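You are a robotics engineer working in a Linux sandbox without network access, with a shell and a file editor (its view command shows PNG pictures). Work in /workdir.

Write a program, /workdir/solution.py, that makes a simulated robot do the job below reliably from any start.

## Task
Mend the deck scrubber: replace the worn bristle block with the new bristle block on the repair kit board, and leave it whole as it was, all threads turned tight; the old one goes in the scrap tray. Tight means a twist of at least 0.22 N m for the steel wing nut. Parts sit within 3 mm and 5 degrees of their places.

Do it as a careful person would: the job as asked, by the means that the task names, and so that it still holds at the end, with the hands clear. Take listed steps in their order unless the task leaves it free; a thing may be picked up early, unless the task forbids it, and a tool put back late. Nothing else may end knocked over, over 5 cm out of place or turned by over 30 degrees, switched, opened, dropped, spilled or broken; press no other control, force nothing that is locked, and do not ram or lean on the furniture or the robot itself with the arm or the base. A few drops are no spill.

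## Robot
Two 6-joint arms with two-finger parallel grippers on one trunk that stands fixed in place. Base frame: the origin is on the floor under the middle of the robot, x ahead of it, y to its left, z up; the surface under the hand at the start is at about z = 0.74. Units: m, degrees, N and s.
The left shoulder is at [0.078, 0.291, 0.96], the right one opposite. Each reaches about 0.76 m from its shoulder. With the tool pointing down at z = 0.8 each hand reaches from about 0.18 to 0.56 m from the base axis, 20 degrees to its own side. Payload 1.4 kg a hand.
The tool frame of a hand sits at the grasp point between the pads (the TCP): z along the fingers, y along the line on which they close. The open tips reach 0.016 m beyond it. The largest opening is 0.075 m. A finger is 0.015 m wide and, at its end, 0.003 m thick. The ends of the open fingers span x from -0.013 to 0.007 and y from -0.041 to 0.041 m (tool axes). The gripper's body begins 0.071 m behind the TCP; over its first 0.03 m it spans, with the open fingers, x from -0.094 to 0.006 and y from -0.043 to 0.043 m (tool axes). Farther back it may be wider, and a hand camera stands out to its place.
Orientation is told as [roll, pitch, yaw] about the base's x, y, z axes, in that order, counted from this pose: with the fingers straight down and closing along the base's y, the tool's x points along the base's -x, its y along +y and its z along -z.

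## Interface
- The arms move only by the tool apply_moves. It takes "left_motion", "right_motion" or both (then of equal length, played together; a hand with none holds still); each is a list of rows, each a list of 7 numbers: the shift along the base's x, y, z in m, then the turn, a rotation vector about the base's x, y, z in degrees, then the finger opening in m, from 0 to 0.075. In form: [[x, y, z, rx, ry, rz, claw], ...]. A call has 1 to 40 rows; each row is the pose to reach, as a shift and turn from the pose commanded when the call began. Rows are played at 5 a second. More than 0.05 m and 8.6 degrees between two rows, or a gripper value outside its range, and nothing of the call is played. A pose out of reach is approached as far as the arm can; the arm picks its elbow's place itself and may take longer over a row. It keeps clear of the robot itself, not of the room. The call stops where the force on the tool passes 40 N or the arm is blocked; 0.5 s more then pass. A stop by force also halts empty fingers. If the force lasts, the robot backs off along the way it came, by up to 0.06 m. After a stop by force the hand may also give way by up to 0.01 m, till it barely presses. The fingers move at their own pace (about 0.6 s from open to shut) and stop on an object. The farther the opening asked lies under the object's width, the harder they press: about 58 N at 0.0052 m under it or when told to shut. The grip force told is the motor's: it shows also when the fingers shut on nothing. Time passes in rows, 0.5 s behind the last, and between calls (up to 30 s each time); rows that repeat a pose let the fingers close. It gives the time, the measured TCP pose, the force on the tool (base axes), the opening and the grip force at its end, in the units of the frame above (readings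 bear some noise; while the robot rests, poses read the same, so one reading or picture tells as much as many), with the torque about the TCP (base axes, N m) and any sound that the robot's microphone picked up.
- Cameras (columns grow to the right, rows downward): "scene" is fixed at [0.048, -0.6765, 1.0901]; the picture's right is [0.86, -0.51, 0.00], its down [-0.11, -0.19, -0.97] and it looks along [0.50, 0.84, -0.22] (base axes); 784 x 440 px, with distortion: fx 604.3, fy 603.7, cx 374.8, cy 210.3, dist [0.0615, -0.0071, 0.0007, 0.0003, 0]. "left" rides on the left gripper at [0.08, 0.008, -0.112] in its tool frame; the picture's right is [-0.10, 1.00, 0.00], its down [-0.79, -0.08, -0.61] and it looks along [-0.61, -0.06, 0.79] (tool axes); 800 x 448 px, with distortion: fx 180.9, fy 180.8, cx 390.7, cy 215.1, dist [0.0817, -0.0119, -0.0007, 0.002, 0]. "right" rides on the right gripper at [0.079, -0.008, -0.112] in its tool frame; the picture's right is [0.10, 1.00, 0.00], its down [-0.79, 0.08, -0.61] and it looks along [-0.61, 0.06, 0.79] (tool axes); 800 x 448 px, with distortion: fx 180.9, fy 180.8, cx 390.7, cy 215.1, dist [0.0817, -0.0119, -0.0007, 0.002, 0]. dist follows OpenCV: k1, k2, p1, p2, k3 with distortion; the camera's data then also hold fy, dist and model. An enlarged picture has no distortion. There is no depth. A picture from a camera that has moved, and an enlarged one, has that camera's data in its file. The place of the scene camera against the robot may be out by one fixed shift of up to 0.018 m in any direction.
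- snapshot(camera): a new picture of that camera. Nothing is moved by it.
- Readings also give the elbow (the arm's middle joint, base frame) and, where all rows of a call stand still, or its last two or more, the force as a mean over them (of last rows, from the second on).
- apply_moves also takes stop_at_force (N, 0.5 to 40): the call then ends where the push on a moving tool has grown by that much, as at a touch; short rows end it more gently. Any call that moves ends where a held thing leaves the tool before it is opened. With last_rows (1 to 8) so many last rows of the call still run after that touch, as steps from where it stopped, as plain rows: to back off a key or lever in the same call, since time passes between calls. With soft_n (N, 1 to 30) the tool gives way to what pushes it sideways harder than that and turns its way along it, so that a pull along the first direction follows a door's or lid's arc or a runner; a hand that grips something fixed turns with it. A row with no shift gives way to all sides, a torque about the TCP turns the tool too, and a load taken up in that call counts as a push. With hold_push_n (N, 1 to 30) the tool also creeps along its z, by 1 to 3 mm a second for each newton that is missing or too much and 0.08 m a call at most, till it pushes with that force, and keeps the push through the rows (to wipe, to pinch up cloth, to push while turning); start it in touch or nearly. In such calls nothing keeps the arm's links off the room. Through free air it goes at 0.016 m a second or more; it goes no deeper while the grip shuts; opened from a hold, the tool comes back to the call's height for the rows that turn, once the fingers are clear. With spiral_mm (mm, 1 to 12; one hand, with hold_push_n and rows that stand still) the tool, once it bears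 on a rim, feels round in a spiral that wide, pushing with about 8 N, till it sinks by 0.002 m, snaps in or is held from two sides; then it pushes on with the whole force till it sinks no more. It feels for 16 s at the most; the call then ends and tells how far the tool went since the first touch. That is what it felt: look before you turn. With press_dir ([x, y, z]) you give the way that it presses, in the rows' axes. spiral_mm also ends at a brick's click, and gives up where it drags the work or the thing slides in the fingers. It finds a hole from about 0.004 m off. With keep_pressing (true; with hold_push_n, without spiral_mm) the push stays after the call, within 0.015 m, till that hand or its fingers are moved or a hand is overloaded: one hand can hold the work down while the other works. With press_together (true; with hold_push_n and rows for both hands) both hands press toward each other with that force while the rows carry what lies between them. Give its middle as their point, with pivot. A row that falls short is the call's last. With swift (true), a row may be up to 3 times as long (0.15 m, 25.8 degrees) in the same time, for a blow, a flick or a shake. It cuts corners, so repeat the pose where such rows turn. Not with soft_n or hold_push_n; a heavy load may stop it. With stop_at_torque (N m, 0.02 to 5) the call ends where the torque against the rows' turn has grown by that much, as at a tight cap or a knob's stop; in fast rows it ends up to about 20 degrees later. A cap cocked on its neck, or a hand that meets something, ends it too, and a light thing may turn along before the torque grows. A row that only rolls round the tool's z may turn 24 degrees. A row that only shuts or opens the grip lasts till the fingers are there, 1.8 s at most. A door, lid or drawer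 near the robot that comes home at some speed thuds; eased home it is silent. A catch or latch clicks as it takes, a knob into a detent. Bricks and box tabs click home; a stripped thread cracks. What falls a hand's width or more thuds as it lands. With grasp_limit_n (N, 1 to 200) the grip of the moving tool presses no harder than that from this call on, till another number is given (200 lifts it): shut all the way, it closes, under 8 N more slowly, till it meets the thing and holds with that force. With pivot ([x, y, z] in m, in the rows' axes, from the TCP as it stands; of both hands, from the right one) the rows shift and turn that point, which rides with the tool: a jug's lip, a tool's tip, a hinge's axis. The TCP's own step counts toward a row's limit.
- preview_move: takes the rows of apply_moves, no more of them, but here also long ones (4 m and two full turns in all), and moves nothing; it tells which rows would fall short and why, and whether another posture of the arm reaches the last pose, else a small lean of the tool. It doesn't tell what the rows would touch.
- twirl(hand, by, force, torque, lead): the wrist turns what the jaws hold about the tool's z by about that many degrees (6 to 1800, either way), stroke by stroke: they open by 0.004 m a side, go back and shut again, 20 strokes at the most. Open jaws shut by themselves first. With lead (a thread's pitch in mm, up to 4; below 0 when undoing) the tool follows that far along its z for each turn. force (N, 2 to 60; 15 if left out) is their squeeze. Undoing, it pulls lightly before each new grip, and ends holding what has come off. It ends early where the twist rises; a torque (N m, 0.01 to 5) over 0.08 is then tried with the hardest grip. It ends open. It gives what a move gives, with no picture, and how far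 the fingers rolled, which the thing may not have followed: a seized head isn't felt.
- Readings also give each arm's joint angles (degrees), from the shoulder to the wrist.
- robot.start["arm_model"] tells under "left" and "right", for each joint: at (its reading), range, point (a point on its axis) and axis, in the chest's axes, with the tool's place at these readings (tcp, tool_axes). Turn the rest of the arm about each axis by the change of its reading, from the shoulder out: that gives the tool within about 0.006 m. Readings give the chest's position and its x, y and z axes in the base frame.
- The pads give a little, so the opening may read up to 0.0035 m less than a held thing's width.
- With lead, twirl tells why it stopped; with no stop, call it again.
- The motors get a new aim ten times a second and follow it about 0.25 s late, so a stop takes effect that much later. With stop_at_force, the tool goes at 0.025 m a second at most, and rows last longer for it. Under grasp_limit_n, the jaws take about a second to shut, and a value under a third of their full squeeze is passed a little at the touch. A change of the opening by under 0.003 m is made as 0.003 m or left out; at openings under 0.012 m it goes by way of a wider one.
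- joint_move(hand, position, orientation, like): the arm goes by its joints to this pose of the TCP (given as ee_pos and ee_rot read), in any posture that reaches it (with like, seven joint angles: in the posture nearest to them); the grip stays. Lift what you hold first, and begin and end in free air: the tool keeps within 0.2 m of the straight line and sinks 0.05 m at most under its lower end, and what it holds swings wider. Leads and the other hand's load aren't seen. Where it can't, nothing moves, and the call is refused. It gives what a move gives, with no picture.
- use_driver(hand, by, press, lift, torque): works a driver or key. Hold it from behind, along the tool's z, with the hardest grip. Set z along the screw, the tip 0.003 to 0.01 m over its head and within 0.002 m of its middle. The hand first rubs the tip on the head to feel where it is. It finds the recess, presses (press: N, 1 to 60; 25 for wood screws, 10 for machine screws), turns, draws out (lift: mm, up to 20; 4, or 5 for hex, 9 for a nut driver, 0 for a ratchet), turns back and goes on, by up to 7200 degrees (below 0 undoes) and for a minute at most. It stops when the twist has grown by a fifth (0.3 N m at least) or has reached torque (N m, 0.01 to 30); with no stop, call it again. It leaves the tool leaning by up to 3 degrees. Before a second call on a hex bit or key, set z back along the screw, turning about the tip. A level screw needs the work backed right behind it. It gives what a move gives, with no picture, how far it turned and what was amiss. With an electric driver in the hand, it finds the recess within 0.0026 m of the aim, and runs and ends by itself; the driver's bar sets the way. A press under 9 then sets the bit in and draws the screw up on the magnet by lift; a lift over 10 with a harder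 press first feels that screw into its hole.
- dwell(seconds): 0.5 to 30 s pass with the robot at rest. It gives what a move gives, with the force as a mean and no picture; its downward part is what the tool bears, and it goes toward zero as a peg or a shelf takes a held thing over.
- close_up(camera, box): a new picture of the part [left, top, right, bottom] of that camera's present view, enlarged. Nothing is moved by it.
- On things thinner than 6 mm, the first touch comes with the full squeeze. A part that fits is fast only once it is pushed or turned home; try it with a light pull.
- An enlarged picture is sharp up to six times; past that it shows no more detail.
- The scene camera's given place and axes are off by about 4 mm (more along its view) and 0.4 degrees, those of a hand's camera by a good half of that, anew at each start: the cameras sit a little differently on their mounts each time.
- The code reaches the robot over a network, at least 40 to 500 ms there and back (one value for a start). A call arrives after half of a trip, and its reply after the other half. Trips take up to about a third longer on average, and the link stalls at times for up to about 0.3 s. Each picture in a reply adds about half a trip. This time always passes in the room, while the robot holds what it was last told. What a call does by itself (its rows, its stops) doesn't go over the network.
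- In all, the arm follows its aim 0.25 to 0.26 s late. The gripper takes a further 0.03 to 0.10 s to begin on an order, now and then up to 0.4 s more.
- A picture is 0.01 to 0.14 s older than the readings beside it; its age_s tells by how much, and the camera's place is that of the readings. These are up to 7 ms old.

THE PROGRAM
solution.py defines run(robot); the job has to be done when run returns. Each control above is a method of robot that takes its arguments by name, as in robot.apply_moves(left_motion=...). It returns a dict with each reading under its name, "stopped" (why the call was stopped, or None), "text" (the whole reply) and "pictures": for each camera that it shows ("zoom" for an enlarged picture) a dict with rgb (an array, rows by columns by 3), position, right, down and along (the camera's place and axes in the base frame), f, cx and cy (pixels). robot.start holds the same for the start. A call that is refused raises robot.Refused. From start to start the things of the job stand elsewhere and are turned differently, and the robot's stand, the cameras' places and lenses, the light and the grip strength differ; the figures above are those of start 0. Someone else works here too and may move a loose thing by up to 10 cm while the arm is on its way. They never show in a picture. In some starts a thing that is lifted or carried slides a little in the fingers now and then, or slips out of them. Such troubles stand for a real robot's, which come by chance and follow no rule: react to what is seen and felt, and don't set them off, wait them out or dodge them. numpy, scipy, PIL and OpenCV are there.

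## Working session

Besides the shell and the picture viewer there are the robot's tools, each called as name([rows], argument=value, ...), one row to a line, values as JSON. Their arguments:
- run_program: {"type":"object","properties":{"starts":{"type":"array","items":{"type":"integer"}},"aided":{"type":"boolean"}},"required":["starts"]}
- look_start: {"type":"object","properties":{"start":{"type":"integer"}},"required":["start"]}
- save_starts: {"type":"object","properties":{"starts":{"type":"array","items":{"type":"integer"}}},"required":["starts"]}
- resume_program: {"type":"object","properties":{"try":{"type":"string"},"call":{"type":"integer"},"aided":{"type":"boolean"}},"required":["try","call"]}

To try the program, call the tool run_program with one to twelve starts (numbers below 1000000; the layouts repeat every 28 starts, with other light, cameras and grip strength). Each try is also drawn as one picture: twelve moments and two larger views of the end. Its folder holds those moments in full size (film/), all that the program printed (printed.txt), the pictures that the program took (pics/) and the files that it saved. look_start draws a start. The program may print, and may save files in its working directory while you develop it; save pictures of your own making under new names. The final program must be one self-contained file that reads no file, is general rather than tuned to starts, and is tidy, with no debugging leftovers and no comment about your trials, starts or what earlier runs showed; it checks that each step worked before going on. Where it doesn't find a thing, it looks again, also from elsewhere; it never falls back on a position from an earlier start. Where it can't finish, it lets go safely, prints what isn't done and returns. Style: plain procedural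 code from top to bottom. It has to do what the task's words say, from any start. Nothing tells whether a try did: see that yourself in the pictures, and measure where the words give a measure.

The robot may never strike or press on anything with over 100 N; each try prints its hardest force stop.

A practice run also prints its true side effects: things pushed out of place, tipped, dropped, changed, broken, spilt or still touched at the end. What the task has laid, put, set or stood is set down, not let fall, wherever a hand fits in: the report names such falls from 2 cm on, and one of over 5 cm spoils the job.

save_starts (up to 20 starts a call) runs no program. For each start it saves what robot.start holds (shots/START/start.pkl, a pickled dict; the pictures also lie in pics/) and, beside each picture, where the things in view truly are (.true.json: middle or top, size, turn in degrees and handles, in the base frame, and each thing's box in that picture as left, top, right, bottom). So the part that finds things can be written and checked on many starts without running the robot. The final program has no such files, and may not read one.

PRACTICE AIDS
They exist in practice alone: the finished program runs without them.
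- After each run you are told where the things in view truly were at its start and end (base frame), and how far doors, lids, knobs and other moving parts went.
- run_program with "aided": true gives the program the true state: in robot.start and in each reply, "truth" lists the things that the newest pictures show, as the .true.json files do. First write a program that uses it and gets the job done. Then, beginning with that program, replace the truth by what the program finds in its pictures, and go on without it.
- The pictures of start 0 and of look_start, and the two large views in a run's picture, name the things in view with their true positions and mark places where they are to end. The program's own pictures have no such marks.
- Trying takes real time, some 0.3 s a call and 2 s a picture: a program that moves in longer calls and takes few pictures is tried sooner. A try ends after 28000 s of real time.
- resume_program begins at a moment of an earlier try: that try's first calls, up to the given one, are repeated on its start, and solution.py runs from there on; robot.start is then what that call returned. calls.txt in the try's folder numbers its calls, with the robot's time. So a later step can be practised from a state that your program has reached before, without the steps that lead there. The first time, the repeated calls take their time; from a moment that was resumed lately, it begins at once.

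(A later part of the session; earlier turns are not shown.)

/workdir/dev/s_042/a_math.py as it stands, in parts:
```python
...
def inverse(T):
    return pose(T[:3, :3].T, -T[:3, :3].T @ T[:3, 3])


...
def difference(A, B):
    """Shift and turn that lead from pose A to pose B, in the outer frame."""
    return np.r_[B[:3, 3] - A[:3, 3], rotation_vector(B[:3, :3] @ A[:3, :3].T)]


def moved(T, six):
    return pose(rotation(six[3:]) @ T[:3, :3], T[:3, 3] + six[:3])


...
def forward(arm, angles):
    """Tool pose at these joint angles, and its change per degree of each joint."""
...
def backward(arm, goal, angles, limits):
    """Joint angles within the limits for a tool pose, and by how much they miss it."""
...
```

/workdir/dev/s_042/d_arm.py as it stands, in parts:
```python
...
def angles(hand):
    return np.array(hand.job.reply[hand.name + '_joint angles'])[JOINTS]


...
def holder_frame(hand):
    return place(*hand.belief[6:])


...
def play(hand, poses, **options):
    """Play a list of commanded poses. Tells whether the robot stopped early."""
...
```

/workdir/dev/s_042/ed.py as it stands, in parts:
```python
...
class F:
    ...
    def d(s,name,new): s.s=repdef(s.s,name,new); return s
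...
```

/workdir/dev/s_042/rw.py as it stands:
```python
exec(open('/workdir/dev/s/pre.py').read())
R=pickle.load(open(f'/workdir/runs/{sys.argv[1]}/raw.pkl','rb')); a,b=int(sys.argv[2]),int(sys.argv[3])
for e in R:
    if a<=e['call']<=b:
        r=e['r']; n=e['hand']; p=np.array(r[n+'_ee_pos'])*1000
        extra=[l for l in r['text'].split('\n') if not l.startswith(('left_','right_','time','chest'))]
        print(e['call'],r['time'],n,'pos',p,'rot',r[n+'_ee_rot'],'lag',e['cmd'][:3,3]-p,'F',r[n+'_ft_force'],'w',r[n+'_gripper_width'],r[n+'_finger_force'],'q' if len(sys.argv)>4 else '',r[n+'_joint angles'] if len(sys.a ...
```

```bash
cd /workdir/dev/s; cat f2_bar.py f9_run.py x_dbg.py
```

```text
# ---------------------------------------------------------------- the clamp bar
# In its place the blocks leave room for the fingers only at its ends, and it is too heavy to be carried by one end.
# So its left end is raised over the stud and swung out about the right pin; there it can be taken by its middle.
# A stance is the bar's swing and pitch about that pin, and the lean of the fingers against the bar, which pivots between them.

BAR_MIDDLE, BAR_WIDTH, BAR_HEIGHT, BAR_SPREAD = tool((0, 0, 3.5), -90, 15), 21.5, 41, (5, 5, 5, 4, 8, 4)
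END_PINCH, PAD = (0, 118, 7), (0.5, 0, 13.5)
SWING, OVER_STUD, RESTING, SLANTED, UPRIGHT = 20, 13, -3.5, 38, 20


def swung(swing, pitch):
    return place(0, -PIN_Y, BAR_SEAT, swing) @ pose(rotation([pitch, 0, 0])) @ place(0, PIN_Y)


def hanging(swing):
    """The bar with one end on the right pin and the other on the board, rolled off the edge of the holder."""
    return swung(swing, RESTING) @ pose(rotation([0, -12, 0]))


def propped(job, swing):
    """The bar with one end on the right pin, lying on whatever is in its way."""
    points = lattice(10, 90, 3) + (0, 32, 0)
    floor = heights(job, job.parts['clamp bar'], carry(swung(swing, 0), points))
    return swung(swing, np.degrees(np.arctan((floor - BAR_SEAT) / (points[:, 1] + PIN_Y))).max())


def end_grip(lean):
    return tool(END_PINCH, -90, lean, at=PAD)


def stance_of(bar):
    along = bar.pose[:3, 1]
    swing = np.degrees(np.arctan2(-along[0], along[1]))
    return np.array([swing, np.degrees(np.arcsin(along[2])), SLANTED if swing < 12 else UPRIGHT])


def unrolled(bar):
    swing, pitch, _ = stance_of(bar)
    return place(*bar.pose[:3, 3], swing) @ pose(rotation([pitch, 0, 0]))


def on_pin(bar):
    x, y, z = carry(bar.pose, (0, -PIN_Y, 0))
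    return np.hypot(x, y + PIN_Y) < 6 and z < 29.5


def in_place(bar):
    ends = [(0, -PIN_Y, 0), (0, PIN_Y, 0)]
    return (np.abs(carry(bar.pose, ends) - carry(swung(0, 0), ends)) < (6, 8, 11)).all()


def note_bar(bar, T):
    bar.pose, bar.lost = T @ place(yaw=180 * (T[1, 1] < 0)), False
    bar.fixed = in_place(bar)
    if bar.fixed:
        bar.pose = swung(0, 0)


def shows_bar(hand, view):
    """Fit the bar to a view. A picture tells its height poorly, so a pose in which something holds it up is preferred."""
    job, bar = hand.job, hand.job.parts['clamp bar']
    T, score = see(hand, view, bar, around(bar.pose, 5), BAR_SPREAD, (14, 8, 5, 3, 2))
    afar, merit = see(hand, view, bar, [T] + by_colour(hand, view, bar, level(T, 0)), BAR_SPREAD, (24, 14, 8, 5, 3, 2))
    if merit > score + 0.04:
        T, score = afar, merit
    if score < 0.55:
        return False
    note_bar(bar, T)
    if not bar.fixed:
        swing, sight = stance_of(bar)[0], T[:3, 3] - inverse(view['frame'])[:3, 3]
        seats = [hanging(swing), propped(job, swing)] + [resting(job, bar, place(*sight * k) @ bar.pose) for k in (0, 0.04, 0.08)]
        fits = [see(hand, view, bar, around(seat, 1.5), (3, 3, 1, 1, 2, 2), (5, 3, 2)) for seat in seats]
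        note_bar(bar, max(fits + [(T, score - 0.05)], key=lambda found: found[1])[0])
    return True


def see_bar(job, height=70):
    hand, bar = job.left, job.parts['clamp bar']
    bar.fixed = False
    fly(hand, within_reach(hand, raised(unrolled(bar) @ BAR_MIDDLE, height)))
    if not shows_bar(hand, look(hand)):
        raise lose(bar, 'is not where it was')


def find_bar(job):
    hand, bar = job.left, job.parts['clamp bar']
    hand.claw = 35
    if bar.lost and not any(shows_bar(hand, view) for view, _ in views_of(hand, bar)):
        raise Trouble('the clamp bar is nowhere to be seen')


def take_bar_end(job):
    """Take the bar's end so lightly that its other end stays down. Gives the stance in which it was taken."""
    hand, bar = job.left, job.parts['clamp bar']
    stance = stance_of(bar)
    goal, hand.claw = raised(unrolled(bar) @ end_grip(stance[2]), 0 if bar.fixed else -1 - 11 * abs(bar.pose[2, 0])), 33
    for height in (60, 24, 24, 24):
        fly(hand, raised(goal, height))
        look(hand)
        if height < 60 and grasp(hand, goal, BAR_WIDTH + 1, 22):
            show(hand, 'bar end %s' % untwist(bar.pose))  # DBG
            take(hand, bar, end_grip(stance[2]), WORK_VIEW, BAR_SPREAD)
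            return stance
    raise Trouble('the fingers do not get hold of the clamp bar')


def guide_bar(job, first, last, step):
    """Lead the held end of the bar about the right pin, from one stance to another."""
    hand = job.left
    slide = np.linalg.norm(carry(true_pose(hand), PAD) - (0, -PIN_Y, BAR_SEAT)) - END_PINCH[1] - PIN_Y
    stances = np.linspace(first, last, 2 if first is last else 5)[1:]
    hand.held = inverse(end_grip(last[2]))
    stopped = move(hand, *[swung(swing, pitch) @ place(y=np.clip(slide, -3, 2)) @ end_grip(lean) for swing, pitch, lean in stances], step=step, turn=3)
    show(hand, 'guide %s %.1f' % (np.array(last), slide))  # DBG
    if stopped or np.linalg.norm(shortfall(hand)[:2]) > 10:
        raise Trouble('the clamp bar does not swing freely')


def hold_bar_at(job, stance):
    look(job.left)
    for _ in range(2):
        guide_bar(job, stance, stance, 4)
        correct(job.left, 0.45)


def swing_bar(job, swing):
    """Raise the bar's left end higher than the stud and swing it to this angle. Gives the stance it then has."""
    stance = take_bar_end(job)
    high, there = (stance[0], OVER_STUD, SLANTED), (swing, OVER_STUD, SLANTED)
    guide_bar(job, stance, high, 4)
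    hold_bar_at(job, high)
    for first, last in zip(np.linspace(high, there, 4), np.linspace(high, there, 4)[1:]):
        guide_bar(job, first, last, 8)
    return there


def swing_bar_out(job):
    hand = job.left
    guide_bar(job, swing_bar(job, SWING), (SWING, RESTING + 1, UPRIGHT), 5)
    hand.trim[2] = 0
    lower(hand)
    release(hand, 35, 30)
    job.parts['clamp bar'].pose = hanging(SWING)


def swing_bar_in(job):
    hand, bar = job.left, job.parts['clamp bar']
    high, half, low = swing_bar(job, 0), (0, 6, SLANTED), (0, -0.8, SLANTED)
    for _ in range(3):
        for above, below in ((high, half), (half, low)):
            hold_bar_at(job, above)
            guide_bar(job, above, below, 3)
        if bar.pose[2, 3] < BAR_SEAT + 6:
            bar.pose = swung(0, 0)
            return release(hand, 30, 50)
        guide_bar(job, low, high, 4)
    raise Trouble('the clamp bar does not go down over the stud')


def pick_bar(job):
    """Take the bar by its middle and lift it higher than the pins."""
    hand, bar = job.left, job.parts['clamp bar']
    for hand.claw in (35, 29, 29):
        see_bar(job, 24)
        if grasp(hand, unrolled(bar) @ BAR_MIDDLE, BAR_WIDTH):
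            take(hand, bar, BAR_MIDDLE, LOW_VIEW, BAR_SPREAD, lay_bar_aside)
            see_load(hand)
            return lift(hand, BAR_HEIGHT)
    raise Trouble('the fingers do not get hold of the clamp bar')


def lay_bar_aside(job):
    hand, spot = job.left, place(-77, 0, 0)
    if hand.load.pose[2, 3] < BAR_HEIGHT - 3:
        lift(hand, BAR_HEIGHT)
    haul(hand, level(spot, BAR_HEIGHT))
    set_down(hand, spot, 35)


def hang_bar_on_pin(job):
    hand, bar = job.left, job.parts['clamp bar']
    over = swung(SWING, 0)
    pick_bar(job)
    haul(hand, level(over, BAR_HEIGHT))
    for _ in range(4):
        check_grip(hand)
        for _ in range(4):
            settle(hand, holding(hand, level(over, 38)))
            look(hand)
            see_load(hand)
            miss = carry(bar.pose, (0, -PIN_Y, 0)) - (0, -PIN_Y, 38)
            note('   hole', miss)  # DBG
            if np.linalg.norm(miss * (1, 1, 0.25)) < 1.3:
                break
        move(hand, holding(hand, raised(over, 3)), step=2)
        look(hand)
        see_load(hand)
        if on_pin(bar):
            move(hand, holding(hand, swung(SWING, RESTING)), step=3)
            release(hand, 35, 40)
            bar.pose = hanging(SWING)
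            return
        lift(hand, BAR_HEIGHT)
    raise Trouble('the clamp bar does not go onto its pin')


def take_bar_off(job):
    bar = job.parts['clamp bar']
    find_bar(job)
    if not bar.fixed:
        see_bar(job)
    if on_pin(bar) and stance_of(bar)[0] < SWING - 3:
        swing_bar_out(job)
        see_bar(job)
    if carry(bar.pose, (0, -PIN_Y, 0))[0] > -55 or bar.pose[2, 3] > 5:
        pick_bar(job)
        lay_bar_aside(job)


def put_bar_back(job):
    bar = job.parts['clamp bar']
    find_bar(job)
    see_bar(job)
    if not on_pin(bar):
        hang_bar_on_pin(job)
        see_bar(job)
    if on_pin(bar) and not in_place(bar):
        swing_bar_in(job)
        see_bar(job)
    if not in_place(bar):
        raise Trouble('the clamp bar is not in its place')


# ---------------------------------------------------------------- the job

def get_ready(job):
    """Find the scrubber with both hands, and the slot with the worn block."""
    new_part(job, 'board', BOARD, place())
    new_part(job, 'holder', HOLDER, place(), True)
    new_part(job, 'clamp bar', BAR, place(z=BAR_SEAT), True)
    new_part(job, 'wing nut', NUT, place(z=NUT_SEAT))
    new_part(job, 'scrap tray', TRAY, place(20, 220)).lost = True
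    new_part(job, 'new block', NEW_BLOCK, place(20, -220)).lost = True
    for slot in SLOTS:
        new_part(job, slot, NEW_BLOCK, place(SEATED_X, slot, PLATE_TOP), True)
    for hand in job.hands:
        park(hand)
    for hand in job.hands:
        jaws(hand, 75)
        calibrate(hand)
        view = find_holder(hand)
        if not job.slot:
            job.slot = worn_slot(view)
            new_part(job, 'worn block', WORN_BLOCK, job.parts.pop(job.slot).pose, True)
        park(hand)
    job.nut_hand = choose_nut_hand(job)
    note('nut hand', job.nut_hand.name, job.nut_lean)  # DBG


def attempt(job, step):
    """Do a step with one hand while the other keeps away. After a mishap, the step starts over from what is then seen."""
    hand = job.right if step is fit_new_block else job.nut_hand if step in (take_nut_off, put_nut_back) else job.left
    for tries_left in range(6, -1, -1):
        try:
            park(job.left if hand is job.right else job.right)
            if hand.lost:
                find_holder(hand)
            return step(job)
        except Trouble as trouble:
            note('TROUBLE', trouble, job.reply['time'])  # DBG
            checkpoint(job, 'trouble%d' % CALLS[0])  # DBG
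            let_go(hand)
            if not tries_left:
                raise


def run(robot):
    job = SimpleNamespace(robot=robot, reply=robot.start, parts={}, slot=None, stand=STAND, regrip=False,
                          nut_middle=np.array([0, 0, NUT_SEAT]), nut_angle=-90, turned=0, effort=None)
    job.left, job.right = job.hands = new_hand(job, 'left', 1), new_hand(job, 'right', -1)
    steps = [take_nut_off, take_bar_off, scrap_worn_block, fit_new_block, put_bar_back, put_nut_back]
    job = resumed(robot, job); steps = steps[job.next:]  # DBG
    try:
        if not RESUME:  # DBG
         get_ready(job)
        while steps:
            note('=====', steps[0].__name__, job.reply['time'])  # DBG
            attempt(job, steps[0])
            job.next += 1; checkpoint(job, steps[0].__name__)  # DBG
            steps.pop(0)
    except Trouble as trouble:
        note('GIVEN UP', trouble)  # DBG
        print('Not done, because %s: %s.' % (trouble, ', '.join(step.__name__.replace('_', ' ') for step in steps)))
    except Exception: dump(); raise  # DBG
    for hand in job.hands:
        with suppress(Trouble):
            park(hand)
    dump()  # DBG


import pickle
np.set_printoptions(precision=2, suppress=True, linewidth=170)
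LOG = []; RAW = []; CALLS = [0]; RESUME = None
NOTES = open('notes.txt', 'w') if 'glob' not in dir() else None
def note(*a):
    print(*[(round(float(v), 2) if isinstance(v, (float, np.floating)) else v) for v in a], file=NOTES, flush=True)
def record(hand, view, tag='', over={}, score=None):
    job = hand.job
    if 'png' not in view: view['png'] = cv2.imencode('.jpg', view['rgb'], [cv2.IMWRITE_JPEG_QUALITY, 97, cv2.IMWRITE_JPEG_SAMPLING_FACTOR, cv2.IMWRITE_JPEG_SAMPLING_FACTOR_444])[1]
    parts = {k: (over.get(k, true_pose(hand) @ hand.held if p is hand.load else p.pose).copy(), p.fixed) for k, p in job.parts.items()}
    LOG.append(dict(tag=tag, hand=hand.name, png=view['png'], view={k: view[k] for k in ('f', 'cx', 'cy', 'frame', 'position', 'right', 'down', 'along') if k in view}, mount=hand.mount, w=opening(hand),
                    score=view.get('score', 0) if score is None else score, parts=parts, t=job.reply['time'], load=hand.load and hand.load.name, call=CALLS[0]))
    print('      #%d c%d t%.0f' % (len(LOG) - 1, CALLS[0], job.reply['time']), file=NOTES, flush=True)
def raw(hand):
    r = hand.job.reply
    RAW.append(dict(hand=hand.name, call=CALLS[0], cmd=hand.command.copy(), r={k: v for k, v in r.items() if k not in ('pictures', 'truth')}))
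    if r.get('sound') or r['stopped'] and 'torque' not in r['stopped']: note('EVENT', CALLS[0], r['time'], r.get('sound'), r['stopped'])
def dump():
    pickle.dump(RAW, open('raw.pkl', 'wb')); pickle.dump(LOG, open('log.pkl', 'wb'))
def scene_shot(job, P, w, tag):
    if not hasattr(job, 'sc'): job.sc = {k: v for k, v in job.robot.snapshot(camera='scene')['pictures']['scene'].items() if k != 'rgb'}
    c = carry(inverse(camera_pose(job.sc)) @ holder_frame(job.left), P); u, v = project(job.sc, c); k = job.sc['f'] * w / c[2] / 2
    r = job.robot.close_up(camera='scene', box=[int(x) for x in (max(0, u - k), max(0, v - k * .56), min(784, u + k), min(440, v + k * .56))])
    job.n = getattr(job, 'n', 0) + 1
    cv2.imwrite(f's{job.n:03d}_{tag}.png', r['pictures']['zoom']['rgb'][..., ::-1]); return r
def show(hand, tag=''):
    r = hand.job.reply; n = hand.name; R = holder_frame(hand)[:3, :3]
    note(tag, 't', r['time'], 'tip', carry(true_pose(hand), FINGERTIP), 'yaw', wrap(heading(true_pose(hand)) + 180), 'lag', R.T @ difference(read_pose(hand), hand.command)[:3], 'F', R.T @ r[n + '_ft_force'], 'w', opening(hand), r[n + '_finger_force'], r['stopped'] or '', r.get('sound') or '')
class Counting:
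    def __init__(self, robot): self.r = robot; self.Refused = robot.Refused; self.start = robot.start
    def __getattr__(self, name):
        def call(**k):
            CALLS[0] += 1
            return getattr(self.r, name)(**k)
        return call
def checkpoint(job, tag):
    robot, reply = job.robot, job.reply; job.robot = None; job.reply = {k: v for k, v in reply.items() if k != 'pictures'}
    funs = [getattr(h, 'put_away', None) for h in job.hands]
    for h, fn in zip(job.hands, funs): h.put_away = fn and fn.__name__
    pickle.dump((job, CALLS[0]), open(f'cp_{tag}.pkl', 'wb')); job.robot, job.reply = robot, reply
    for h, fn in zip(job.hands, funs): h.put_away = fn
    note('CHECKPOINT', tag, 'call', CALLS[0], 't', reply['time'])
INJECT = None; DROP = {}
def inject(hand):
    if not INJECT: return
    job = hand.job
    if not DROP:
        rng = np.random.default_rng(int(abs(np.sum(job.robot.start['pictures']['scene']['rgb'][::7, ::7].astype(int)))) + INJECT[0] if 'pictures' in job.robot.start and 'scene' in job.robot.start['pictures'] else INJECT[0])
        for name, (p, lo, hi) in INJECT[1].items(): DROP[name] = int(rng.integers(lo, hi + 1)) if rng.random() < p else -1
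        note('DROP PLAN', DROP)
    name = hand.load.name
    if name in DROP:
        DROP[name] -= 1
        if DROP[name] == -1:
            note('INJECTED DROP', name, untwist(hand.load.pose))
            w = (opening(hand) + 6) / 1000
            job.robot.apply_moves(**{hand.name + '_motion': [[0] * 6 + [w]] * 3})
            job.reply = job.robot.apply_moves(**{hand.name + '_motion': [[0] * 7] * 4})
def resumed(robot, job):
    if not RESUME:
        job.robot = Counting(robot); job.next = 0
        return job
    job, CALLS[0] = pickle.load(open(f'/workdir/runs/{RESUME[0]}/cp_{RESUME[1]}.pkl', 'rb')); job.robot = Counting(robot)
    for h in job.hands: h.put_away = getattr(h, 'put_away', None) and globals()[h.put_away]
    note('restored', job.reply['time'], robot.start['time']); return job
def tru(job, name, cam='scene'):
    r = job.robot.snapshot(camera=cam)
    return [(carry(inverse(holder_frame(job.left)), np.array(t['centre']) * 1000), t['yaw'], t.get('tilt')) for t in r['truth'] if t['name'] == name]
```

```bash
cd /workdir/dev/s; cat f3_blocks.py; cat ev.sh n.sh
```

```text
# ---------------------------------------------------------------- the bristle blocks

LEANS = (20, 25, 30, 35, 40, 45)
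BLOCK_WIDTH, BLOCK_LENGTH, BLOCK_SPREAD, HELD_SPREAD = 32.2, 58.6, (5, 5, 6, 1, 1, 8), (4, 3, 4, 3, 5, 3)
MOUTH_X, CLEAR_X, WORN_HEIGHT, NEW_HEIGHT, STAND = -31, -54, 45, 27, place(-38, -205)


def block_grip(yaw, lean):
    return tool((9, 0, 15.5), yaw, lean)


def in_slot(job, x, z=0):
    return place(x, job.slot, PLATE_TOP + z)


def entered(job, block):
    """Whether a block lies in the slot or at its mouth."""
    x, y, z = block.pose[:3, 3]
    return x > MOUTH_X - 6 and abs(y - job.slot) < 8 and z < PLATE_TOP + 9 and abs(heading(block.pose)) < 15


def slot_ease(job, hand, lean):
    return ease(hand, *[in_slot(job, x, z) @ block_grip(0, lean) for x, z in ((SEATED_X + 10, 0), (SEATED_X, 24), (SEATED_X - 15, 48), (CLEAR_X, 35))])


def easiest(options):
    """The first of the options at which the arm is at ease, or else the best of them."""
    option = max(options, key=lambda option: min(options[option], 46))
    if options[option] < 25:
        raise Trouble('a block is out of reach')
    return option


def take_block_in_slot(job, hand, block):
    grip, hand.claw = block_grip(0, easiest({lean: slot_ease(job, hand, lean) for lean in LEANS})), 41
    for back, height in [(15, 48)] + [(0, 24)] * 3:
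        fly(hand, place(-back, 0, height) @ block.pose @ grip)
        view = look(hand)
        if not block.fixed:
            block.pose = see(hand, view, block, around(block.pose, 3), (6, 2, 1, 1, 1, 3))[0]
        if not back and grasp(hand, block.pose @ grip, BLOCK_WIDTH, 18):
            take(hand, block, grip, WORK_VIEW, HELD_SPREAD)
            hand.held = inverse(true_pose(hand)) @ block.pose
            return
    raise Trouble('the fingers do not get hold of the %s' % block.name)


def slide(job, hand, x, z):
    """Slide the held block along its slot, and ease off if it jams."""
    before = hand.goal
    stopped = move(hand, holding(hand, in_slot(job, x, z)), step=4)
    show(hand, 'slide %d' % x)  # DBG
    if stopped or abs(shortfall(hand)[0]) > 13:
        move(hand, before)
        raise Trouble('the %s jams in the slot' % hand.load.name)


def draw_out(job, hand):
    """Draw the held block out of the slot and clear of the holder."""
    block = hand.load
    for x, z in ((14, 0.5), (-6, 2), (MOUTH_X, 4)):
        if x < block.pose[0, 3]:
            slide(job, hand, x, z)
            correct(hand, 0.4)
    jaws(hand, 0)
    for _ in range(4):
        look(hand)
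        see_load(hand)
        if block.pose[0, 3] < -24:
            return move(hand, holding(hand, in_slot(job, CLEAR_X, 12)))
        correct(hand, 0.4)
        slide(job, hand, MOUTH_X, 2)
    raise Trouble('the %s does not slide out' % block.name)


def claw_for(yaw):
    return 72 if yaw % 180 else 48


def comfort(job, hand, block, T, yaw, lean):
    """The arm's ease at a grip on a block that lies at T; 0 if the open hand or its camera would come too near to anything."""
    goal = T @ block_grip(yaw, lean)
    fingers = corners(finger_shape(claw_for(yaw)))
    body = [(x, y, z) for x in (-94, -40, 6) for y in (-43, 0, 43) for z in (-71, -100)]
    camera = [(x, y, z) for x in (40, 70, 98) for y in (-28, 0, 28) for z in (-95, -130)]
    points = carry(goal, np.vstack([fingers, body, camera]))
    gaps = [(carry(inverse(other.pose), points) @ body.planes[:, :3].T + body.planes[:, 3]).max(1).min()
            for other in job.parts.values() if other is not block and not other.lost for body in other.shape]
    return ease(hand, goal, raised(goal, 52)) if min(*gaps, points[:, 2].min() - TABLE_TOP) > 3 else 0


def block_grips(job, hand, block):
    return {(yaw, lean): comfort(job, hand, block, block.pose, yaw, lean) for lean in LEANS for yaw in (0, 180, 90, -90)}


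def find_block(job, hand, block):
    if block.lost:
        find(hand, block, by_colour, *[in_slot(job, x) for x in range(MOUTH_X, 38, 6)])


def see_block(hand, block):
    """Look from close by whether a block still lies where it was."""
    view = picture(hand, WORK_VIEW)
    T, merit = nearby(hand, view, block, block.pose)
    T, score = see(hand, view, block, around(T, 2.5), BLOCK_SPREAD, (8, 5, 3, 2))
    note('   merit', merit)  # DBG
    if merit < 0.2 or score < 0.35 or np.linalg.norm(difference(block.pose, T)) > 20:
        raise lose(block, 'is not where it was')
    block.pose = T


def pick_block(job, hand, block, plan, put_away):
    """Take a block that lies free, by the grip that `plan` chooses."""
    yaw, lean = plan(job)
    note('plan', yaw, lean, heading(job.stand), job.regrip)  # DBG
    grip, hand.claw = block_grip(yaw, lean), claw_for(yaw)
    for _ in range(3):
        fly(hand, within_reach(hand, raised(block.pose @ grip, 80)))
        see_block(hand, block)
        travel(hand, raised(block.pose @ grip, 52))
        see_block(hand, block)
        correct(hand, 0.8)
        move(hand, raised(block.pose @ grip, 28), step=8)
        if grasp(hand, block.pose @ grip, BLOCK_LENGTH if yaw % 180 else BLOCK_WIDTH):
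            take(hand, block, grip, WORK_VIEW, HELD_SPREAD, put_away)
            return see_load(hand)
    raise Trouble('the fingers do not get hold of the %s' % block.name)


def see_tray(job, view, T):
    """Where near T the tray shows in a view, and the merit of that."""
    tray = job.parts['scrap tray']
    for reach, step, turns in ((150, 10, range(-90, 90, 15)), (12, 2, range(-12, 13, 3))):
        T, merit = search(view, TRAY, T, screens(job.left, view, tray), reach, step, turns)
    note('tray', untwist(T), merit)  # DBG
    record(job.left, view, 'tray', {tray.name: T}, merit)  # DBG
    return place(*T[:3, 3], wrap(heading(T), 180)), merit


def find_tray(job):
    tray = job.parts['scrap tray']
    for view, there in views_of(job.left, tray):
        T, merit = see_tray(job, view, place(*there[:3, 3]))
        if merit > 0.5:
            tray.pose, tray.lost = T, False
            return
    raise Trouble('the scrap tray is nowhere to be seen')


def in_tray(job, block):
    flange = carry(inverse(job.parts['scrap tray'].pose) @ block.pose, block.shape[0].points)
    return (np.abs(flange) < (78, 63, 20)).all()


def lay_in_tray(job):
    hand, worn, tray = job.left, job.left.load, job.parts['scrap tray']
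    along_hand = place(yaw=-hand_angle(hand.grip))
    lift(hand, WORN_HEIGHT)
    if worn.pose[1, 3] < 150:
        haul(hand, place(CLEAR_X, 165, WORN_HEIGHT) @ along_hand)
        T, merit = see_tray(job, picture(hand, WIDE_VIEW), tray.pose)
        if merit > 0.5 and np.linalg.norm(T[:2, 3] - tray.pose[:2, 3]) > 35:
            tray.pose = T
    spot = raised(tray.pose, TRAY_FLOOR) @ along_hand
    haul(hand, level(spot, WORN_HEIGHT - 3))
    set_down(hand, spot, min(75, hand.width + 14))


def scrap_worn_block(job):
    hand, worn = job.left, job.parts['worn block']
    find_tray(job)
    find_block(job, hand, worn)
    if entered(job, worn):
        take_block_in_slot(job, hand, worn)
        draw_out(job, hand)
        hand.put_away = lay_in_tray
        lay_in_tray(job)
    elif not in_tray(job, worn):
        pick_block(job, hand, worn, lambda job: easiest(block_grips(job, hand, worn)), lay_in_tray)
        lay_in_tray(job)
    find_tray(job)
    if not in_tray(job, worn):
        raise Trouble('the worn block is not in the tray')


def plan_new_block(job):
    """A grip on the new block that serves for the slot; or else one by which it can be stood, better turned, beside the holder."""
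    hand, block = job.right, job.parts['new block']
    grips = block_grips(job, hand, block)
    direct = {(0, lean): min(grips[0, lean], slot_ease(job, hand, lean)) for lean in LEANS}
    for bend in (34, 26):
        job.stand, job.regrip = STAND, max(direct.values()) < bend
        if not job.regrip:
            return easiest(direct)
        for turn in sorted(range(-150, 151, 15), key=abs):
            job.stand = STAND @ place(yaw=turn)
            for grip in grips:
                if grips[grip] > bend and comfort(job, hand, block, job.stand, *grip) > bend:
                    return grip
    raise Trouble('the new block is out of reach')


def stand_new_block(job):
    """Stand the new block on the board beside the holder."""
    hand, block = job.right, job.parts['new block']
    if entered(job, block):
        draw_out(job, hand)
    if block.pose[1, 3] > -150 and block.pose[0, 3] < -35:
        haul(hand, place(CLEAR_X, -180, NEW_HEIGHT))
    haul(hand, level(job.stand, NEW_HEIGHT))
    set_down(hand, job.stand, min(75, hand.width + 14))


def bring_to_slot(job):
    hand, block = job.right, job.parts['new block']
    for y, box in ((min(block.pose[1, 3], -185), None), (-150, WIDE_VIEW), (job.slot, WORK_VIEW)):
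        haul(hand, place(CLEAR_X, y, NEW_HEIGHT))
        check_grip(hand)
        if box:
            look(hand, box)
    for x, z in ((CLEAR_X + 10, 8), (MOUTH_X, 5)):
        settle(hand, holding(hand, in_slot(job, x, z)), 0.8)
        look(hand)
        see_load(hand)
        check_grip(hand)
    move(hand, holding(hand, in_slot(job, MOUTH_X, -1)), step=2)
    jaws(hand, 0, 15)


def push_home(job):
    hand, block = job.right, job.parts['new block']
    for x in (-20, -10, 0, 15, 30):
        if x > block.pose[0, 3]:
            slide(job, hand, x, -1)
    move(hand, holding(hand, in_slot(job, SEATED_X + 10, -1)), step=4)
    show(hand, 'home')  # DBG
    look(hand)
    see_load(hand)
    hand.goal = true_pose(hand)
    release(hand, 41, 24)
    move(hand, place(-15, 0, 24) @ hand.goal)
    T, score = see(hand, look(hand), block, around(block.pose, 2), (4, 1, 1, 1, 1, 1))
    x, y, z = T[:3, 3] - in_slot(job, SEATED_X)[:3, 3]
    if score < 0.35 or x < -1.5 or abs(y) > 3 or z > 4:
        raise Trouble('the new block is not home')
    block.pose, block.fixed, block.lost = in_slot(job, SEATED_X), True, False


def fit_new_block(job):
    hand, block = job.right, job.parts['new block']
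    find_block(job, hand, block)
    if entered(job, block):
        take_block_in_slot(job, hand, block)
        return push_home(job)
    for _ in range(4):
        pick_block(job, hand, block, plan_new_block, stand_new_block)
        lift(hand, max(NEW_HEIGHT, block.pose[2, 3] + 8))
        if not job.regrip:
            bring_to_slot(job)
            return push_home(job)
        stand_new_block(job)
    raise Trouble('the new block cannot be turned to face the slot')


#!/bin/bash
cd /workdir/runs; for d in $1_*; do t=$(grep -E "TROUBLE|INJECTED|GIVEN|MISSED|BLOCKED|^MET|EVENT" $d/notes.txt 2>/dev/null | cut -c1-70 | sed 's/TROUBLE the //; s/ [0-9.]*$//; s/\[.*//; s/ t [0-9].*//' | uniq -c | awk '{$1=$1};1' | tr '\n' ';' | cut -c1-${2:-400}); echo "$d: $t"; done
#!/bin/bash
# n.sh run [from-regex] [width]
sed -n "/${2:-.}/,\$p" /workdir/runs/$1/notes.txt | grep -v '^      #\|^look\|^see wing\|descend\|^stroke wing\|^see \|merit' | cut -c1-${3:-190}
```

```bash
cd /workdir/dev/s; cat ed.py; ./ev.sh 042; grep -n "MISSED\|CHECKPOINT" /workdir/runs/042_start72/notes.txt | cut -c1-160; ls /workdir/runs | tail -14
```

```text
import re
def rep(s,a,b):
    assert s.count(a)==1,(s.count(a),a)
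    return s.replace(a,b)
def repdef(s,name,new):
    m=re.search(r'^def %s\(.*?(?=^def |^# ---|^[A-Z][A-Z_, ]* = |\Z)'%name,s,re.S|re.M); assert m,name
    return s[:m.start()]+(new.strip('\n')+'\n\n\n' if new else '')+s[m.end():]
class F:
    def __init__(s,name): s.n=name; s.s=open('/workdir/dev/s/'+name).read()
    def rep(s,a,b): s.s=rep(s.s,a,b); return s
    def d(s,name,new): s.s=repdef(s.s,name,new); return s
    def __enter__(s): return s
    def __exit__(s,t,*a):
        if t is None: open('/workdir/dev/s/'+s.n,'w').write(s.s.rstrip('\n')+'\n\n\n')
042_start56: 
042_start57: 1 EVENT 239 393.0 None stopped in row 2 (left hand): the held thing left;1 clamp bar slipped out of the fingers;1 MISSED;1 MET;1 new block has met something on its way;1 EVENT 482 619.7 None stopped in row 18 (left hand): the held thing lef;1 clamp bar slipped out of the fingers;
042_start58: 
042_start59: 1 wing nut is not where it was;
042_start60: 1 new block is not where it was;
042_start61: 
042_start62: 
042_start63: 1 EVENT 205 447.2 None stopped in row 15 (left hand): the held thing lef;1 clamp bar slipped out of the fingers;1 EVENT 480 826.4 None stopped in row 4 (left hand): the held thing left;1 clamp bar slipped out of the fingers;6 clamp bar is not where it was;1 GIVEN UP the clamp bar is not where it was;
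042_start64: 
042_start65: 1 left hand has lost sight of the holder;1 clamp bar is not where it was;1 BLOCKED;1 right hand does not get where it has to go;
042_start66: 
042_start72: 6 MISSED;
173:CHECKPOINT unscrew call 196 t 394.9
206:CHECKPOINT take_nut_off call 229 t 433.7
265:CHECKPOINT take_bar_off call 287 t 505.7
317:CHECKPOINT scrap_worn_block call 341 t 569.7
442:CHECKPOINT fit_new_block call 453 t 693.4
523:CHECKPOINT put_bar_back call 525 t 786.1
570:CHECKPOINT nut_on call 570 t 832.4
592:MISSED t 867.5 tip [ -2.69 -12.2   57.25] yaw 82.24 lag [0. 0. 0.] F [ 6.49 -2.83 -0.6 ] w 12.9 0.0  
600:MISSED t 874.7 tip [ -1.36 -14.48  56.96] yaw 82.2 lag [0. 0. 0.] F [-0.6  0.6  1.5] w 12.9 0.1  
608:MISSED t 881.7 tip [ -0.44 -13.2   54.74] yaw 82.15 lag [0. 0. 0.] F [-0.3 -0.2  1.5] w 12.9 0.1  
616:MISSED t 888.5 tip [ -2.67 -12.71  56.83] yaw 82.06 lag [0. 0. 0.] F [-1.1  0.1  1.5] w 12.9 0.0  
624:MISSED t 895.8 tip [ -0.44 -13.57  52.66] yaw 82.11 lag [0. 0. 0.] F [ 0.4 -0.2  1.4] w 12.9 0.1  
656:MISSED t 973.1 tip [ -1.56 -11.66  54.53] yaw 81.64 lag [0. 0. 0.] F [ 3.99 -2.31 -0.2 ] w 12.5 0.1  
754:CHECKPOINT put_nut_back call 795 t 1253.1
041_start48
041_start52
042_start56
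042_start57
042_start58
042_start59
042_start60
042_start61
042_start62
042_start63
042_start64
042_start65
042_start66
042_start72
```

```bash
cd /workdir/dev/s; cat > /tmp/e.py <<'EOF'
exec(open('/workdir/dev/s/ed.py').read())
with F('d_arm.py') as f:
    f.d('move', '''
def move(hand, *goals, step=10, turn=6, **options):
    """Go through the goals in rows of at most `step` mm and `turn` degrees, and never ask the wrist to roll past its stop."""
    joints, last, poses = angles(hand) + hand.belief[:6], hand.command, []
    for hand.goal in goals:
        wanted = holder_frame(hand) @ hand.goal
        joints = backward(hand.arm, wanted, joints, hand.arm.limits + [-10, 10])[0]
        reading, J = forward(hand.arm, joints - hand.belief[:6])
        hand.aim = wanted @ inverse(forward(hand.arm, joints)[0]) @ reading
        roll = joints[5] - hand.belief[5] + hand.trim[3:] @ J[3:, 5]
        excess = roll - np.clip(roll, *hand.arm.limits[5] + (1.5, -1.5))
        leg = difference(last, moved(hand.aim, hand.trim - excess * J[:, 5]))
        count = int(max(1, np.ceil(np.linalg.norm(leg[:3]) / step - 0.05), np.ceil(np.linalg.norm(leg[3:]) / turn - 0.05)))
        poses += [moved(last, leg * (k + 1) / count) for k in range(count)]
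        last = poses[-1]
    return play(hand, poses, **options)
''')
EOF
python3 /tmp/e.py; sed -n 585,602p /workdir/runs/042_start72/notes.txt | cut -c1-200; python3 rw.py 042_start72 590 600 q | cut -c1-220; cat t14.py
```

```text
look left [1.77 1.45 0.63 0.11 0.87 0.16] [0.56 0.64 0.64] 559
      #206 c585 t864
see wing nut [ -0.37   0.19  35.56   0.01  -0.   172.23] 0.65
      #207 c585 t864
see wing nut [ -0.51  -0.6   36.58   0.01  -0.01 172.44] 0.71
      #208 c585 t864
   descend [  0.09  -2.14 -10.4 ]
MISSED t 867.5 tip [ -2.69 -12.2   57.25] yaw 82.24 lag [0. 0. 0.] F [ 6.49 -2.83 -0.6 ] w 12.9 0.0  
look left [ 1.21 -0.5   1.81 -0.26  0.06  0.06] [0.62 0.62 0.62] 588
      #209 c591 t871
see wing nut [ -0.38   0.05  35.61   0.01  -0.   172.55] 0.71
      #210 c591 t871
see wing nut [ -0.43  -0.13  35.96   0.02  -0.01 172.55] 0.71
      #211 c591 t871
   descend [ -0.91   0.28 -10.09]
MISSED t 874.7 tip [ -1.36 -14.48  56.96] yaw 82.2 lag [0. 0. 0.] F [-0.6  0.6  1.5] w 12.9 0.1  
look left [-0.57  0.69 -0.65 -0.19  0.02 -0.04] [0.61 0.61 0.6 ] 592
      #212 c597 t878
590 870.9 left pos [476.5  25.2 843.4] rot [-3.0, -4.5, 87.0] lag [-0.57 -1.09 -0.39] F [-2.2, 2.1, -1.6] w 0.0129 0.1 q [30.8, 51.4, 0.0, 61.2, 66.8, 95.4, 117.6] left joints allow a turn about the tool's z of: [60.0, 0
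592 873.4 left pos [475.8  24.5 831.9] rot [-3.3, -4.4, 87.0] lag [-1.28 -0.61 -3.88] F [0.1, -0.2, 1.3] w 0.0129 0.0 q [30.9, 51.6, 0.0, 63.4, 64.2, 95.4, 117.6] left joints allow a turn about the tool's z of: [70.0, 0.
593 874.7 left pos [475.9  24.5 827.5] rot [-3.3, -4.4, 87.0] lag [ -2.03  -0.41 -13.34] F [-0.6, 0.6, 1.5] w 0.0129 0.1 q [30.9, 51.8, 0.0, 64.1, 63.2, 95.4, 117.7] left hand out of reach, approached as far as the arm c
594 876.1 left pos [475.8  24.5 827.4] rot [-3.3, -4.4, 87.0] lag [0.1 0.  0.1] F [0.6, 0.1, 3.0] w 0.0129 0.0 q [30.9, 51.8, 0.0, 64.1, 63.2, 95.4, 117.7] left joints allow a turn about the tool's z of: [70.0, 0.0]
595 877.2 left pos [474.8  25.5 838.5] rot [-3.2, -4.7, 86.9] lag [-0.01 -0.93  2.81] F [-6.3, 4.0, 0.9] w 0.0129 0.0 q [30.9, 51.0, 0.0, 62.9, 65.4, 95.7, 117.7] left joints allow a turn about the tool's z of: [70.0, 0.
596 878.2 left pos [475.2  25.3 839.2] rot [-3.3, -4.7, 86.9] lag [-0.24 -0.53  2.14] F [-3.4, 1.9, 0.1] w 0.0129 0.0 q [30.9, 51.0, 0.0, 62.7, 65.5, 95.7, 117.6] left joints allow a turn about the tool's z of: [60.0, 0.
598 880.5 left pos [477.2  25.7 828.5] rot [-3.1, -4.7, 87.0] lag [-1.9  -1.65  2.03] F [-0.1, 0.5, -0.1] w 0.0129 0.2 q [30.7, 52.3, 0.0, 62.9, 64.3, 95.6, 117.6] left joints allow a turn about the tool's z of: [70.0, 0
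599 881.7 left pos [477.4  25.1 825.8] rot [-3.2, -4.7, 87.0] lag [-3.46 -2.04 -6.02] F [-0.3, -0.2, 1.5] w 0.0129 0.1 q [30.8, 52.4, 0.0, 63.3, 63.6, 95.6, 117.6] left hand out of reach, approached as far as the arm can
600 883.1 left pos [477.3  25.2 825.7] rot [-3.2, -4.7, 87.0] lag [ 0.1 -0.1  0.1] F [-1.4, -0.4, 2.0] w 0.0129 0.1 q [30.8, 52.4, 0.0, 63.3, 63.6, 95.6, 117.6] left joints allow a turn about the tool's z of: [70.0, 0.0]
exec(open('/workdir/dev/s/pre.py').read())
def fake(e):
    job=SimpleNamespace(parts={},reply={e['hand']+'_gripper_width':e['w']/1000,'time':0})
    for k,(T,fx) in e['parts'].items(): new_part(job,k,shape_of(k),T,fx)
    hand=SimpleNamespace(job=job,name=e['hand'],mount=e['mount'],load=None)
    return job,hand
record=lambda *a:None
note=print
def tryfind(e,name,means,start,there,seats=()):
    job,hand=fake(e); part=job.parts.get(name) or new_part(job,name,shape_of(name),start); part.pose=start; part.lost=True
    v=view_of(e); t0=time.time()
    guesses=[part.pose,*seats,*means(hand,v,part,there)]
    T,score=see(hand,v,part,guesses,(4,4,0.5,1,1,4),(8,5,3,2))
    print(name,len(guesses),round(time.time()-t0,1))
    e=dict(e,parts=dict(e['parts'],**{name:(T,False)}))
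    return label(draw(v,scene_of(e)),'%s %.2f'%(untwist(T).round(),score))
if __name__=='__main__' and 't14' in sys.argv[0]:
    log=load('037_start17'); ims=[]
    for i in (88,90,92,98):
        ims.append(tryfind(log[i],'clamp bar',by_colour,place(-55,-5,0,12),place(-55,-5,0,0),[swung(0,0)]))
    sheet(ims,2)
```

```bash
cd /workdir/runs; for d in 038_* 039_* 040_* 041_* 042_*; do grep -A1 "merits" $d/notes.txt 2>/dev/null | grep "^see" | sed "s/^/$d /" | grep -v "clamp bar" | awk '{$1=$1};1' | cut -c1-110; done | head -90
```

```text
038_start12 see new block [ 39.78 -252.36 0.08 -0.3 -0.1 -155.76] 0.64
038_start17 see new block [ -12. -220.94 0.03 0.47 0.21 34.1 ] 0.59
038_start19 see new block [ 110.55 -232.94 0.12 0.05 0.92 151.16] 0.67
038_start21 see new block [ 85. -276.85 -0. 0.12 0.27 144.19] 0.52
038_start23 see new block [ 77.13 -202.85 0.07 -0.16 0.39 -85.04] 0.63
038_start24 see new block [ -16.22 -182.21 0.18 -0.73 1.48 -105.08] 0.71
038_start25 see new block [ 71.12 -240.02 0.03 -0.32 1.47 163.6 ] 0.75
038_start25 see new block [ -5.35 -192.24 -0.07 0.07 -1.53 163.72] 0.57
038_start26 see new block [ 50.94 -267.1 0.02 0.73 0.1 52.32] 0.68
038_start27 see new block [ 88.06 -172.13 0.06 0.09 -0.6 -167.87] 0.67
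038_start3 see new block [ -1.48 -259.63 0.03 0.13 0.24 47.1 ] 0.59
038_start37 see new block [ -16.09 -196.62 0.02 0.17 0.69 -111.73] 0.78
038_start39 see new block [ 10.34 -275.88 0.06 -0.26 -0.07 -22.23] 0.75
039_start12 see new block [ 42.59 -251.66 0.05 -0.5 0.22 -155.35] 0.67
039_start17 see new block [ -12.45 -220.52 -0. 0.24 -0.21 33.97] 0.59
039_start21 see new block [ 86.4 -274.89 0.02 -0.39 1.19 144.27] 0.6
039_start3 see new block [ -0.75 -258.56 0.09 0.27 0.49 47. ] 0.58
039_start3 see wing nut [-24.24 61.01 11.83 -0. 0.45 0.6 ] 0.65
039_start33 see new block [ -10.92 -207.29 0.05 0.5 -0.27 -40.95] 0.69
039_start39 see new block [ 10.14 -275.85 0.08 -0.23 0.01 -22.44] 0.75
039_start45 see new block [ -12.65 -220.1 0.06 0.87 0.2 34.09] 0.64
041_start28 see wing nut [-27.34 29.23 11.78 0.03 0.11 -0.88] 0.75
041_start28 see new block [ 65.14 -266.76 0.12 -0.62 0.63 -136.68] 0.58
041_start29 see worn block [-38.06 103.63 11.78 -1.73 -0.05 166.12] 0.36
041_start29 see worn block [-42.51 98.81 20.41 -7.21 41.82 149.57] 0.32
041_start29 see worn block [-77.35 109.71 10.94 0.17 0.07 0.75] 0.36
041_start29 see worn block [ -45.62 109.57 11.59 1.5 0.06 -179.23] 0.45
041_start29 see worn block [-34.34 109.71 9.47 -1.53 -0.66 179.51] 0.47
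041_start29 see new block [ -40.28 -218.06 0.2 0.59 -1.02 -96.72] 0.67
041_start30 see worn block [ -5.62 -24.42 11.75 0.01 -0.11 -0.63] 0.14
041_start30 see worn block [-39.23 145.38 3.87 -8.45 -0.34 -8.48] 0.22
041_start30 see worn block [-19.33 199.07 18.92 -1.48 20.53 -3.65] 0.24
041_start30 see worn block [-12.39 201.34 16.39 -0.8 20.83 -1.03] 0.12
041_start30 see worn block [-27.16 137.74 18.02 4.84 60. 155.03] 0.32
041_start30 see worn block [ 33.67 -34.85 11.93 -0.22 0.2 2.21] 0.26
041_start30 see worn block [-36.2 144.1 6.07 -18.04 2.32 -11.01] 0.19
041_start30 see worn block [-13.99 201.25 16.98 0.01 20.76 1.02] 0.2
041_start30 see worn block [ 36.05 -28.02 11.81 0. 0.09 -2.59] 0.18
041_start30 see worn block [-18.23 139.94 4.12 0.24 15.94 177.83] 0.39
041_start30 see worn block [ 32.09 -34.31 11.95 -0.04 0.27 3.08] 0.23
041_start30 see worn block [-39.61 145.29 3.87 -8.42 -0.29 -8.62] 0.22
041_start30 see worn block [-18.44 201.5 18.59 0.13 20.57 2.39] 0.24
041_start30 see worn block [-13.16 200.55 16.68 -1.03 20.77 -3.22] 0.26
041_start30 see worn block [-21.88 138.64 7.66 3.58 28.72 166.01] 0.34
041_start30 see worn block [ -5.88 -28.32 11.82 -0.04 0.07 0.16] 0.14
041_start30 see worn block [-16.81 147.26 20.73 3.41 -18.75 136.91] 0.24
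041_start30 see worn block [-19.33 199.18 18.92 -1.35 20.57 -4.11] 0.23
041_start30 see worn block [-12.51 201.08 16.44 -0.89 20.81 -1.99] 0.14
041_start30 see worn block [-18.26 140. 3.98 0.3 16. 177.96] 0.4
041_start30 see worn block [ 34.78 -34.44 11.99 -0.27 0.55 2.27] 0.27
041_start30 see worn block [-37.98 147.21 3.51 -10.06 1.13 -14.76] 0.19
041_start30 see worn block [-18.44 201.38 18.57 0.08 20.49 1.81] 0.25
041_start30 see worn block [-12.88 200.71 16.58 -1.15 20.79 -3.07] 0.26
041_start30 see worn block [-17.99 139.67 6.17 3.04 30.3 175.57] 0.4
041_start30 see worn block [-15.06 199.77 17.38 -0.95 20.62 -1.89] 0.19
041_start30 see worn block [-38.25 144.94 3.97 -10.91 1.72 -10.14] 0.23
041_start30 see worn block [-14.19 201.47 17.04 0.28 20.77 1.35] 0.28
041_start30 see worn block [-12.28 200.32 16.36 -1.16 20.81 -3. ] 0.17
041_start30 see worn block [-27.87 138.12 17.89 6.2 61.33 154.49] 0.34
041_start31 see wing nut [ 0.62 -2.91 35.51 -0.01 -0.04 149.33] 0.36
041_start31 see wing nut [-54.22 11.06 0. 0.19 0.03 121.54] 0.35
041_start31 see wing nut [-58.33 -10.76 0.01 0.12 0.01 22.21] 0.33
041_start31 see wing nut [29.91 17.08 65.3 0.11 -0.02 33.98] 0.36
041_start31 see wing nut [-53.03 -1.16 0.02 0.2 0.05 7.79] 0.44
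041_start31 see wing nut [-52.91 0.15 0.01 0.12 0.01 5.83] 0.4
041_start31 see wing nut [-52.63 11.27 0.01 0.1 -0.12 168.05] 0.43
041_start31 see wing nut [-57.62 -0.25 0. 0.18 -0.02 21.81] 0.37
041_start31 see wing nut [-52.1 11.11 0.01 0.06 -0. -12.58] 0.48
041_start31 see wing nut [-58.97 -0.62 0.02 -0.01 0.06 24.52] 0.38
041_start31 see wing nut [-52.47 10.43 0.02 -0.01 0.07 -12.96] 0.42
041_start31 see wing nut [-54.86 0.07 -0.02 -0.02 0.01 0.06] 0.42
041_start31 see wing nut [21.3 15.73 65.36 -0.23 0.35 80.32] 0.43
041_start32 see worn block [-56.2 164.51 16.84 42.98 -1.21 5.83] 0.33
041_start32 see worn block [-63.38 136.38 6.78 -17.06 -1.25 -0.29] 0.6
041_start32 see worn block [-63.87 135.31 7.07 -18.92 -1.3 -0.8 ] 0.67
041_start32 see worn block [-65.27 134.93 6.62 -20.11 0.68 -1.1 ] 0.65
041_start32 see new block [ 36.63 -233.45 -0. 0.32 0.42 -144.92] 0.47
041_start32 see new block [ 1.3 -214.6 0.1 0.29 1.12 -144.72] 0.55
041_start34 see wing nut [ 1.43 -1.94 35.52 0.09 0.04 60.54] 0.33
041_start34 see wing nut [-34.26 118.09 11.8 -0.04 -0.11 117.99] 0.27
041_start34 see wing nut [-51.91 -10.86 0.03 0.17 0.21 135.73] 0.32
041_start34 see wing nut [-1.39 -2.12 35.52 -0.09 -0.15 72.48] 0.27
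041_start34 see wing nut [-53.37 -4.52 0.02 0.03 -0.08 155.41] 0.42
041_start34 see wing nut [33.63 39.68 65.31 0.01 0.02 48.83] 0.38
041_start34 see wing nut [ 3.18 0.23 35.54 -0.06 0.05 40.23] 0.41
041_start34 see wing nut [-51.06 -11.32 0.01 -0.02 -0.08 135.4 ] 0.37
041_start34 see wing nut [ 13.43 -16.88 47.29 -0.16 0.2 168.26] 0.29
041_start34 see wing nut [-49.33 -8.33 -0. -0.05 -0. 94.81] 0.4
041_start34 see wing nut [ 0.67 -1.25 35.51 0.17 -0.18 49.59] 0.36
041_start34 see wing nut [-32.68 118.27 11.81 -0.13 -0.2 117.91] 0.32
```

```bash
cd /workdir/runs; for d in 03[0-9]_* 040_* 042_*; do if ! grep -q INJECTED $d/notes.txt 2>/dev/null; then grep -H "TROUBLE.*\(slipped\|slid\|met some\)" $d/notes.txt 2>/dev/null | sed 's/.notes.txt:TROUBLE the / /' | cut -c1-90; fi; done; ls -d 03[0-9]_* 040_* 042_* | wc -l
```

```text
031_start0 worn block does not slide out
034_start6 new block slipped out of the fingers
036_start3 clamp bar slipped out of the fingers 703.9
037_start17 clamp bar slipped out of the fingers 442.9
037_start21 new block has slid in the fingers 536.2
038_start21 wing nut has met something on its way 695.0
038_start27 clamp bar slipped out of the fingers 664.3
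042_start57 clamp bar slipped out of the fingers 393.0
042_start57 new block has met something on its way 517.6
042_start57 clamp bar slipped out of the fingers 619.7
042_start63 clamp bar slipped out of the fingers 447.2
042_start63 clamp bar slipped out of the fingers 826.4
77
```

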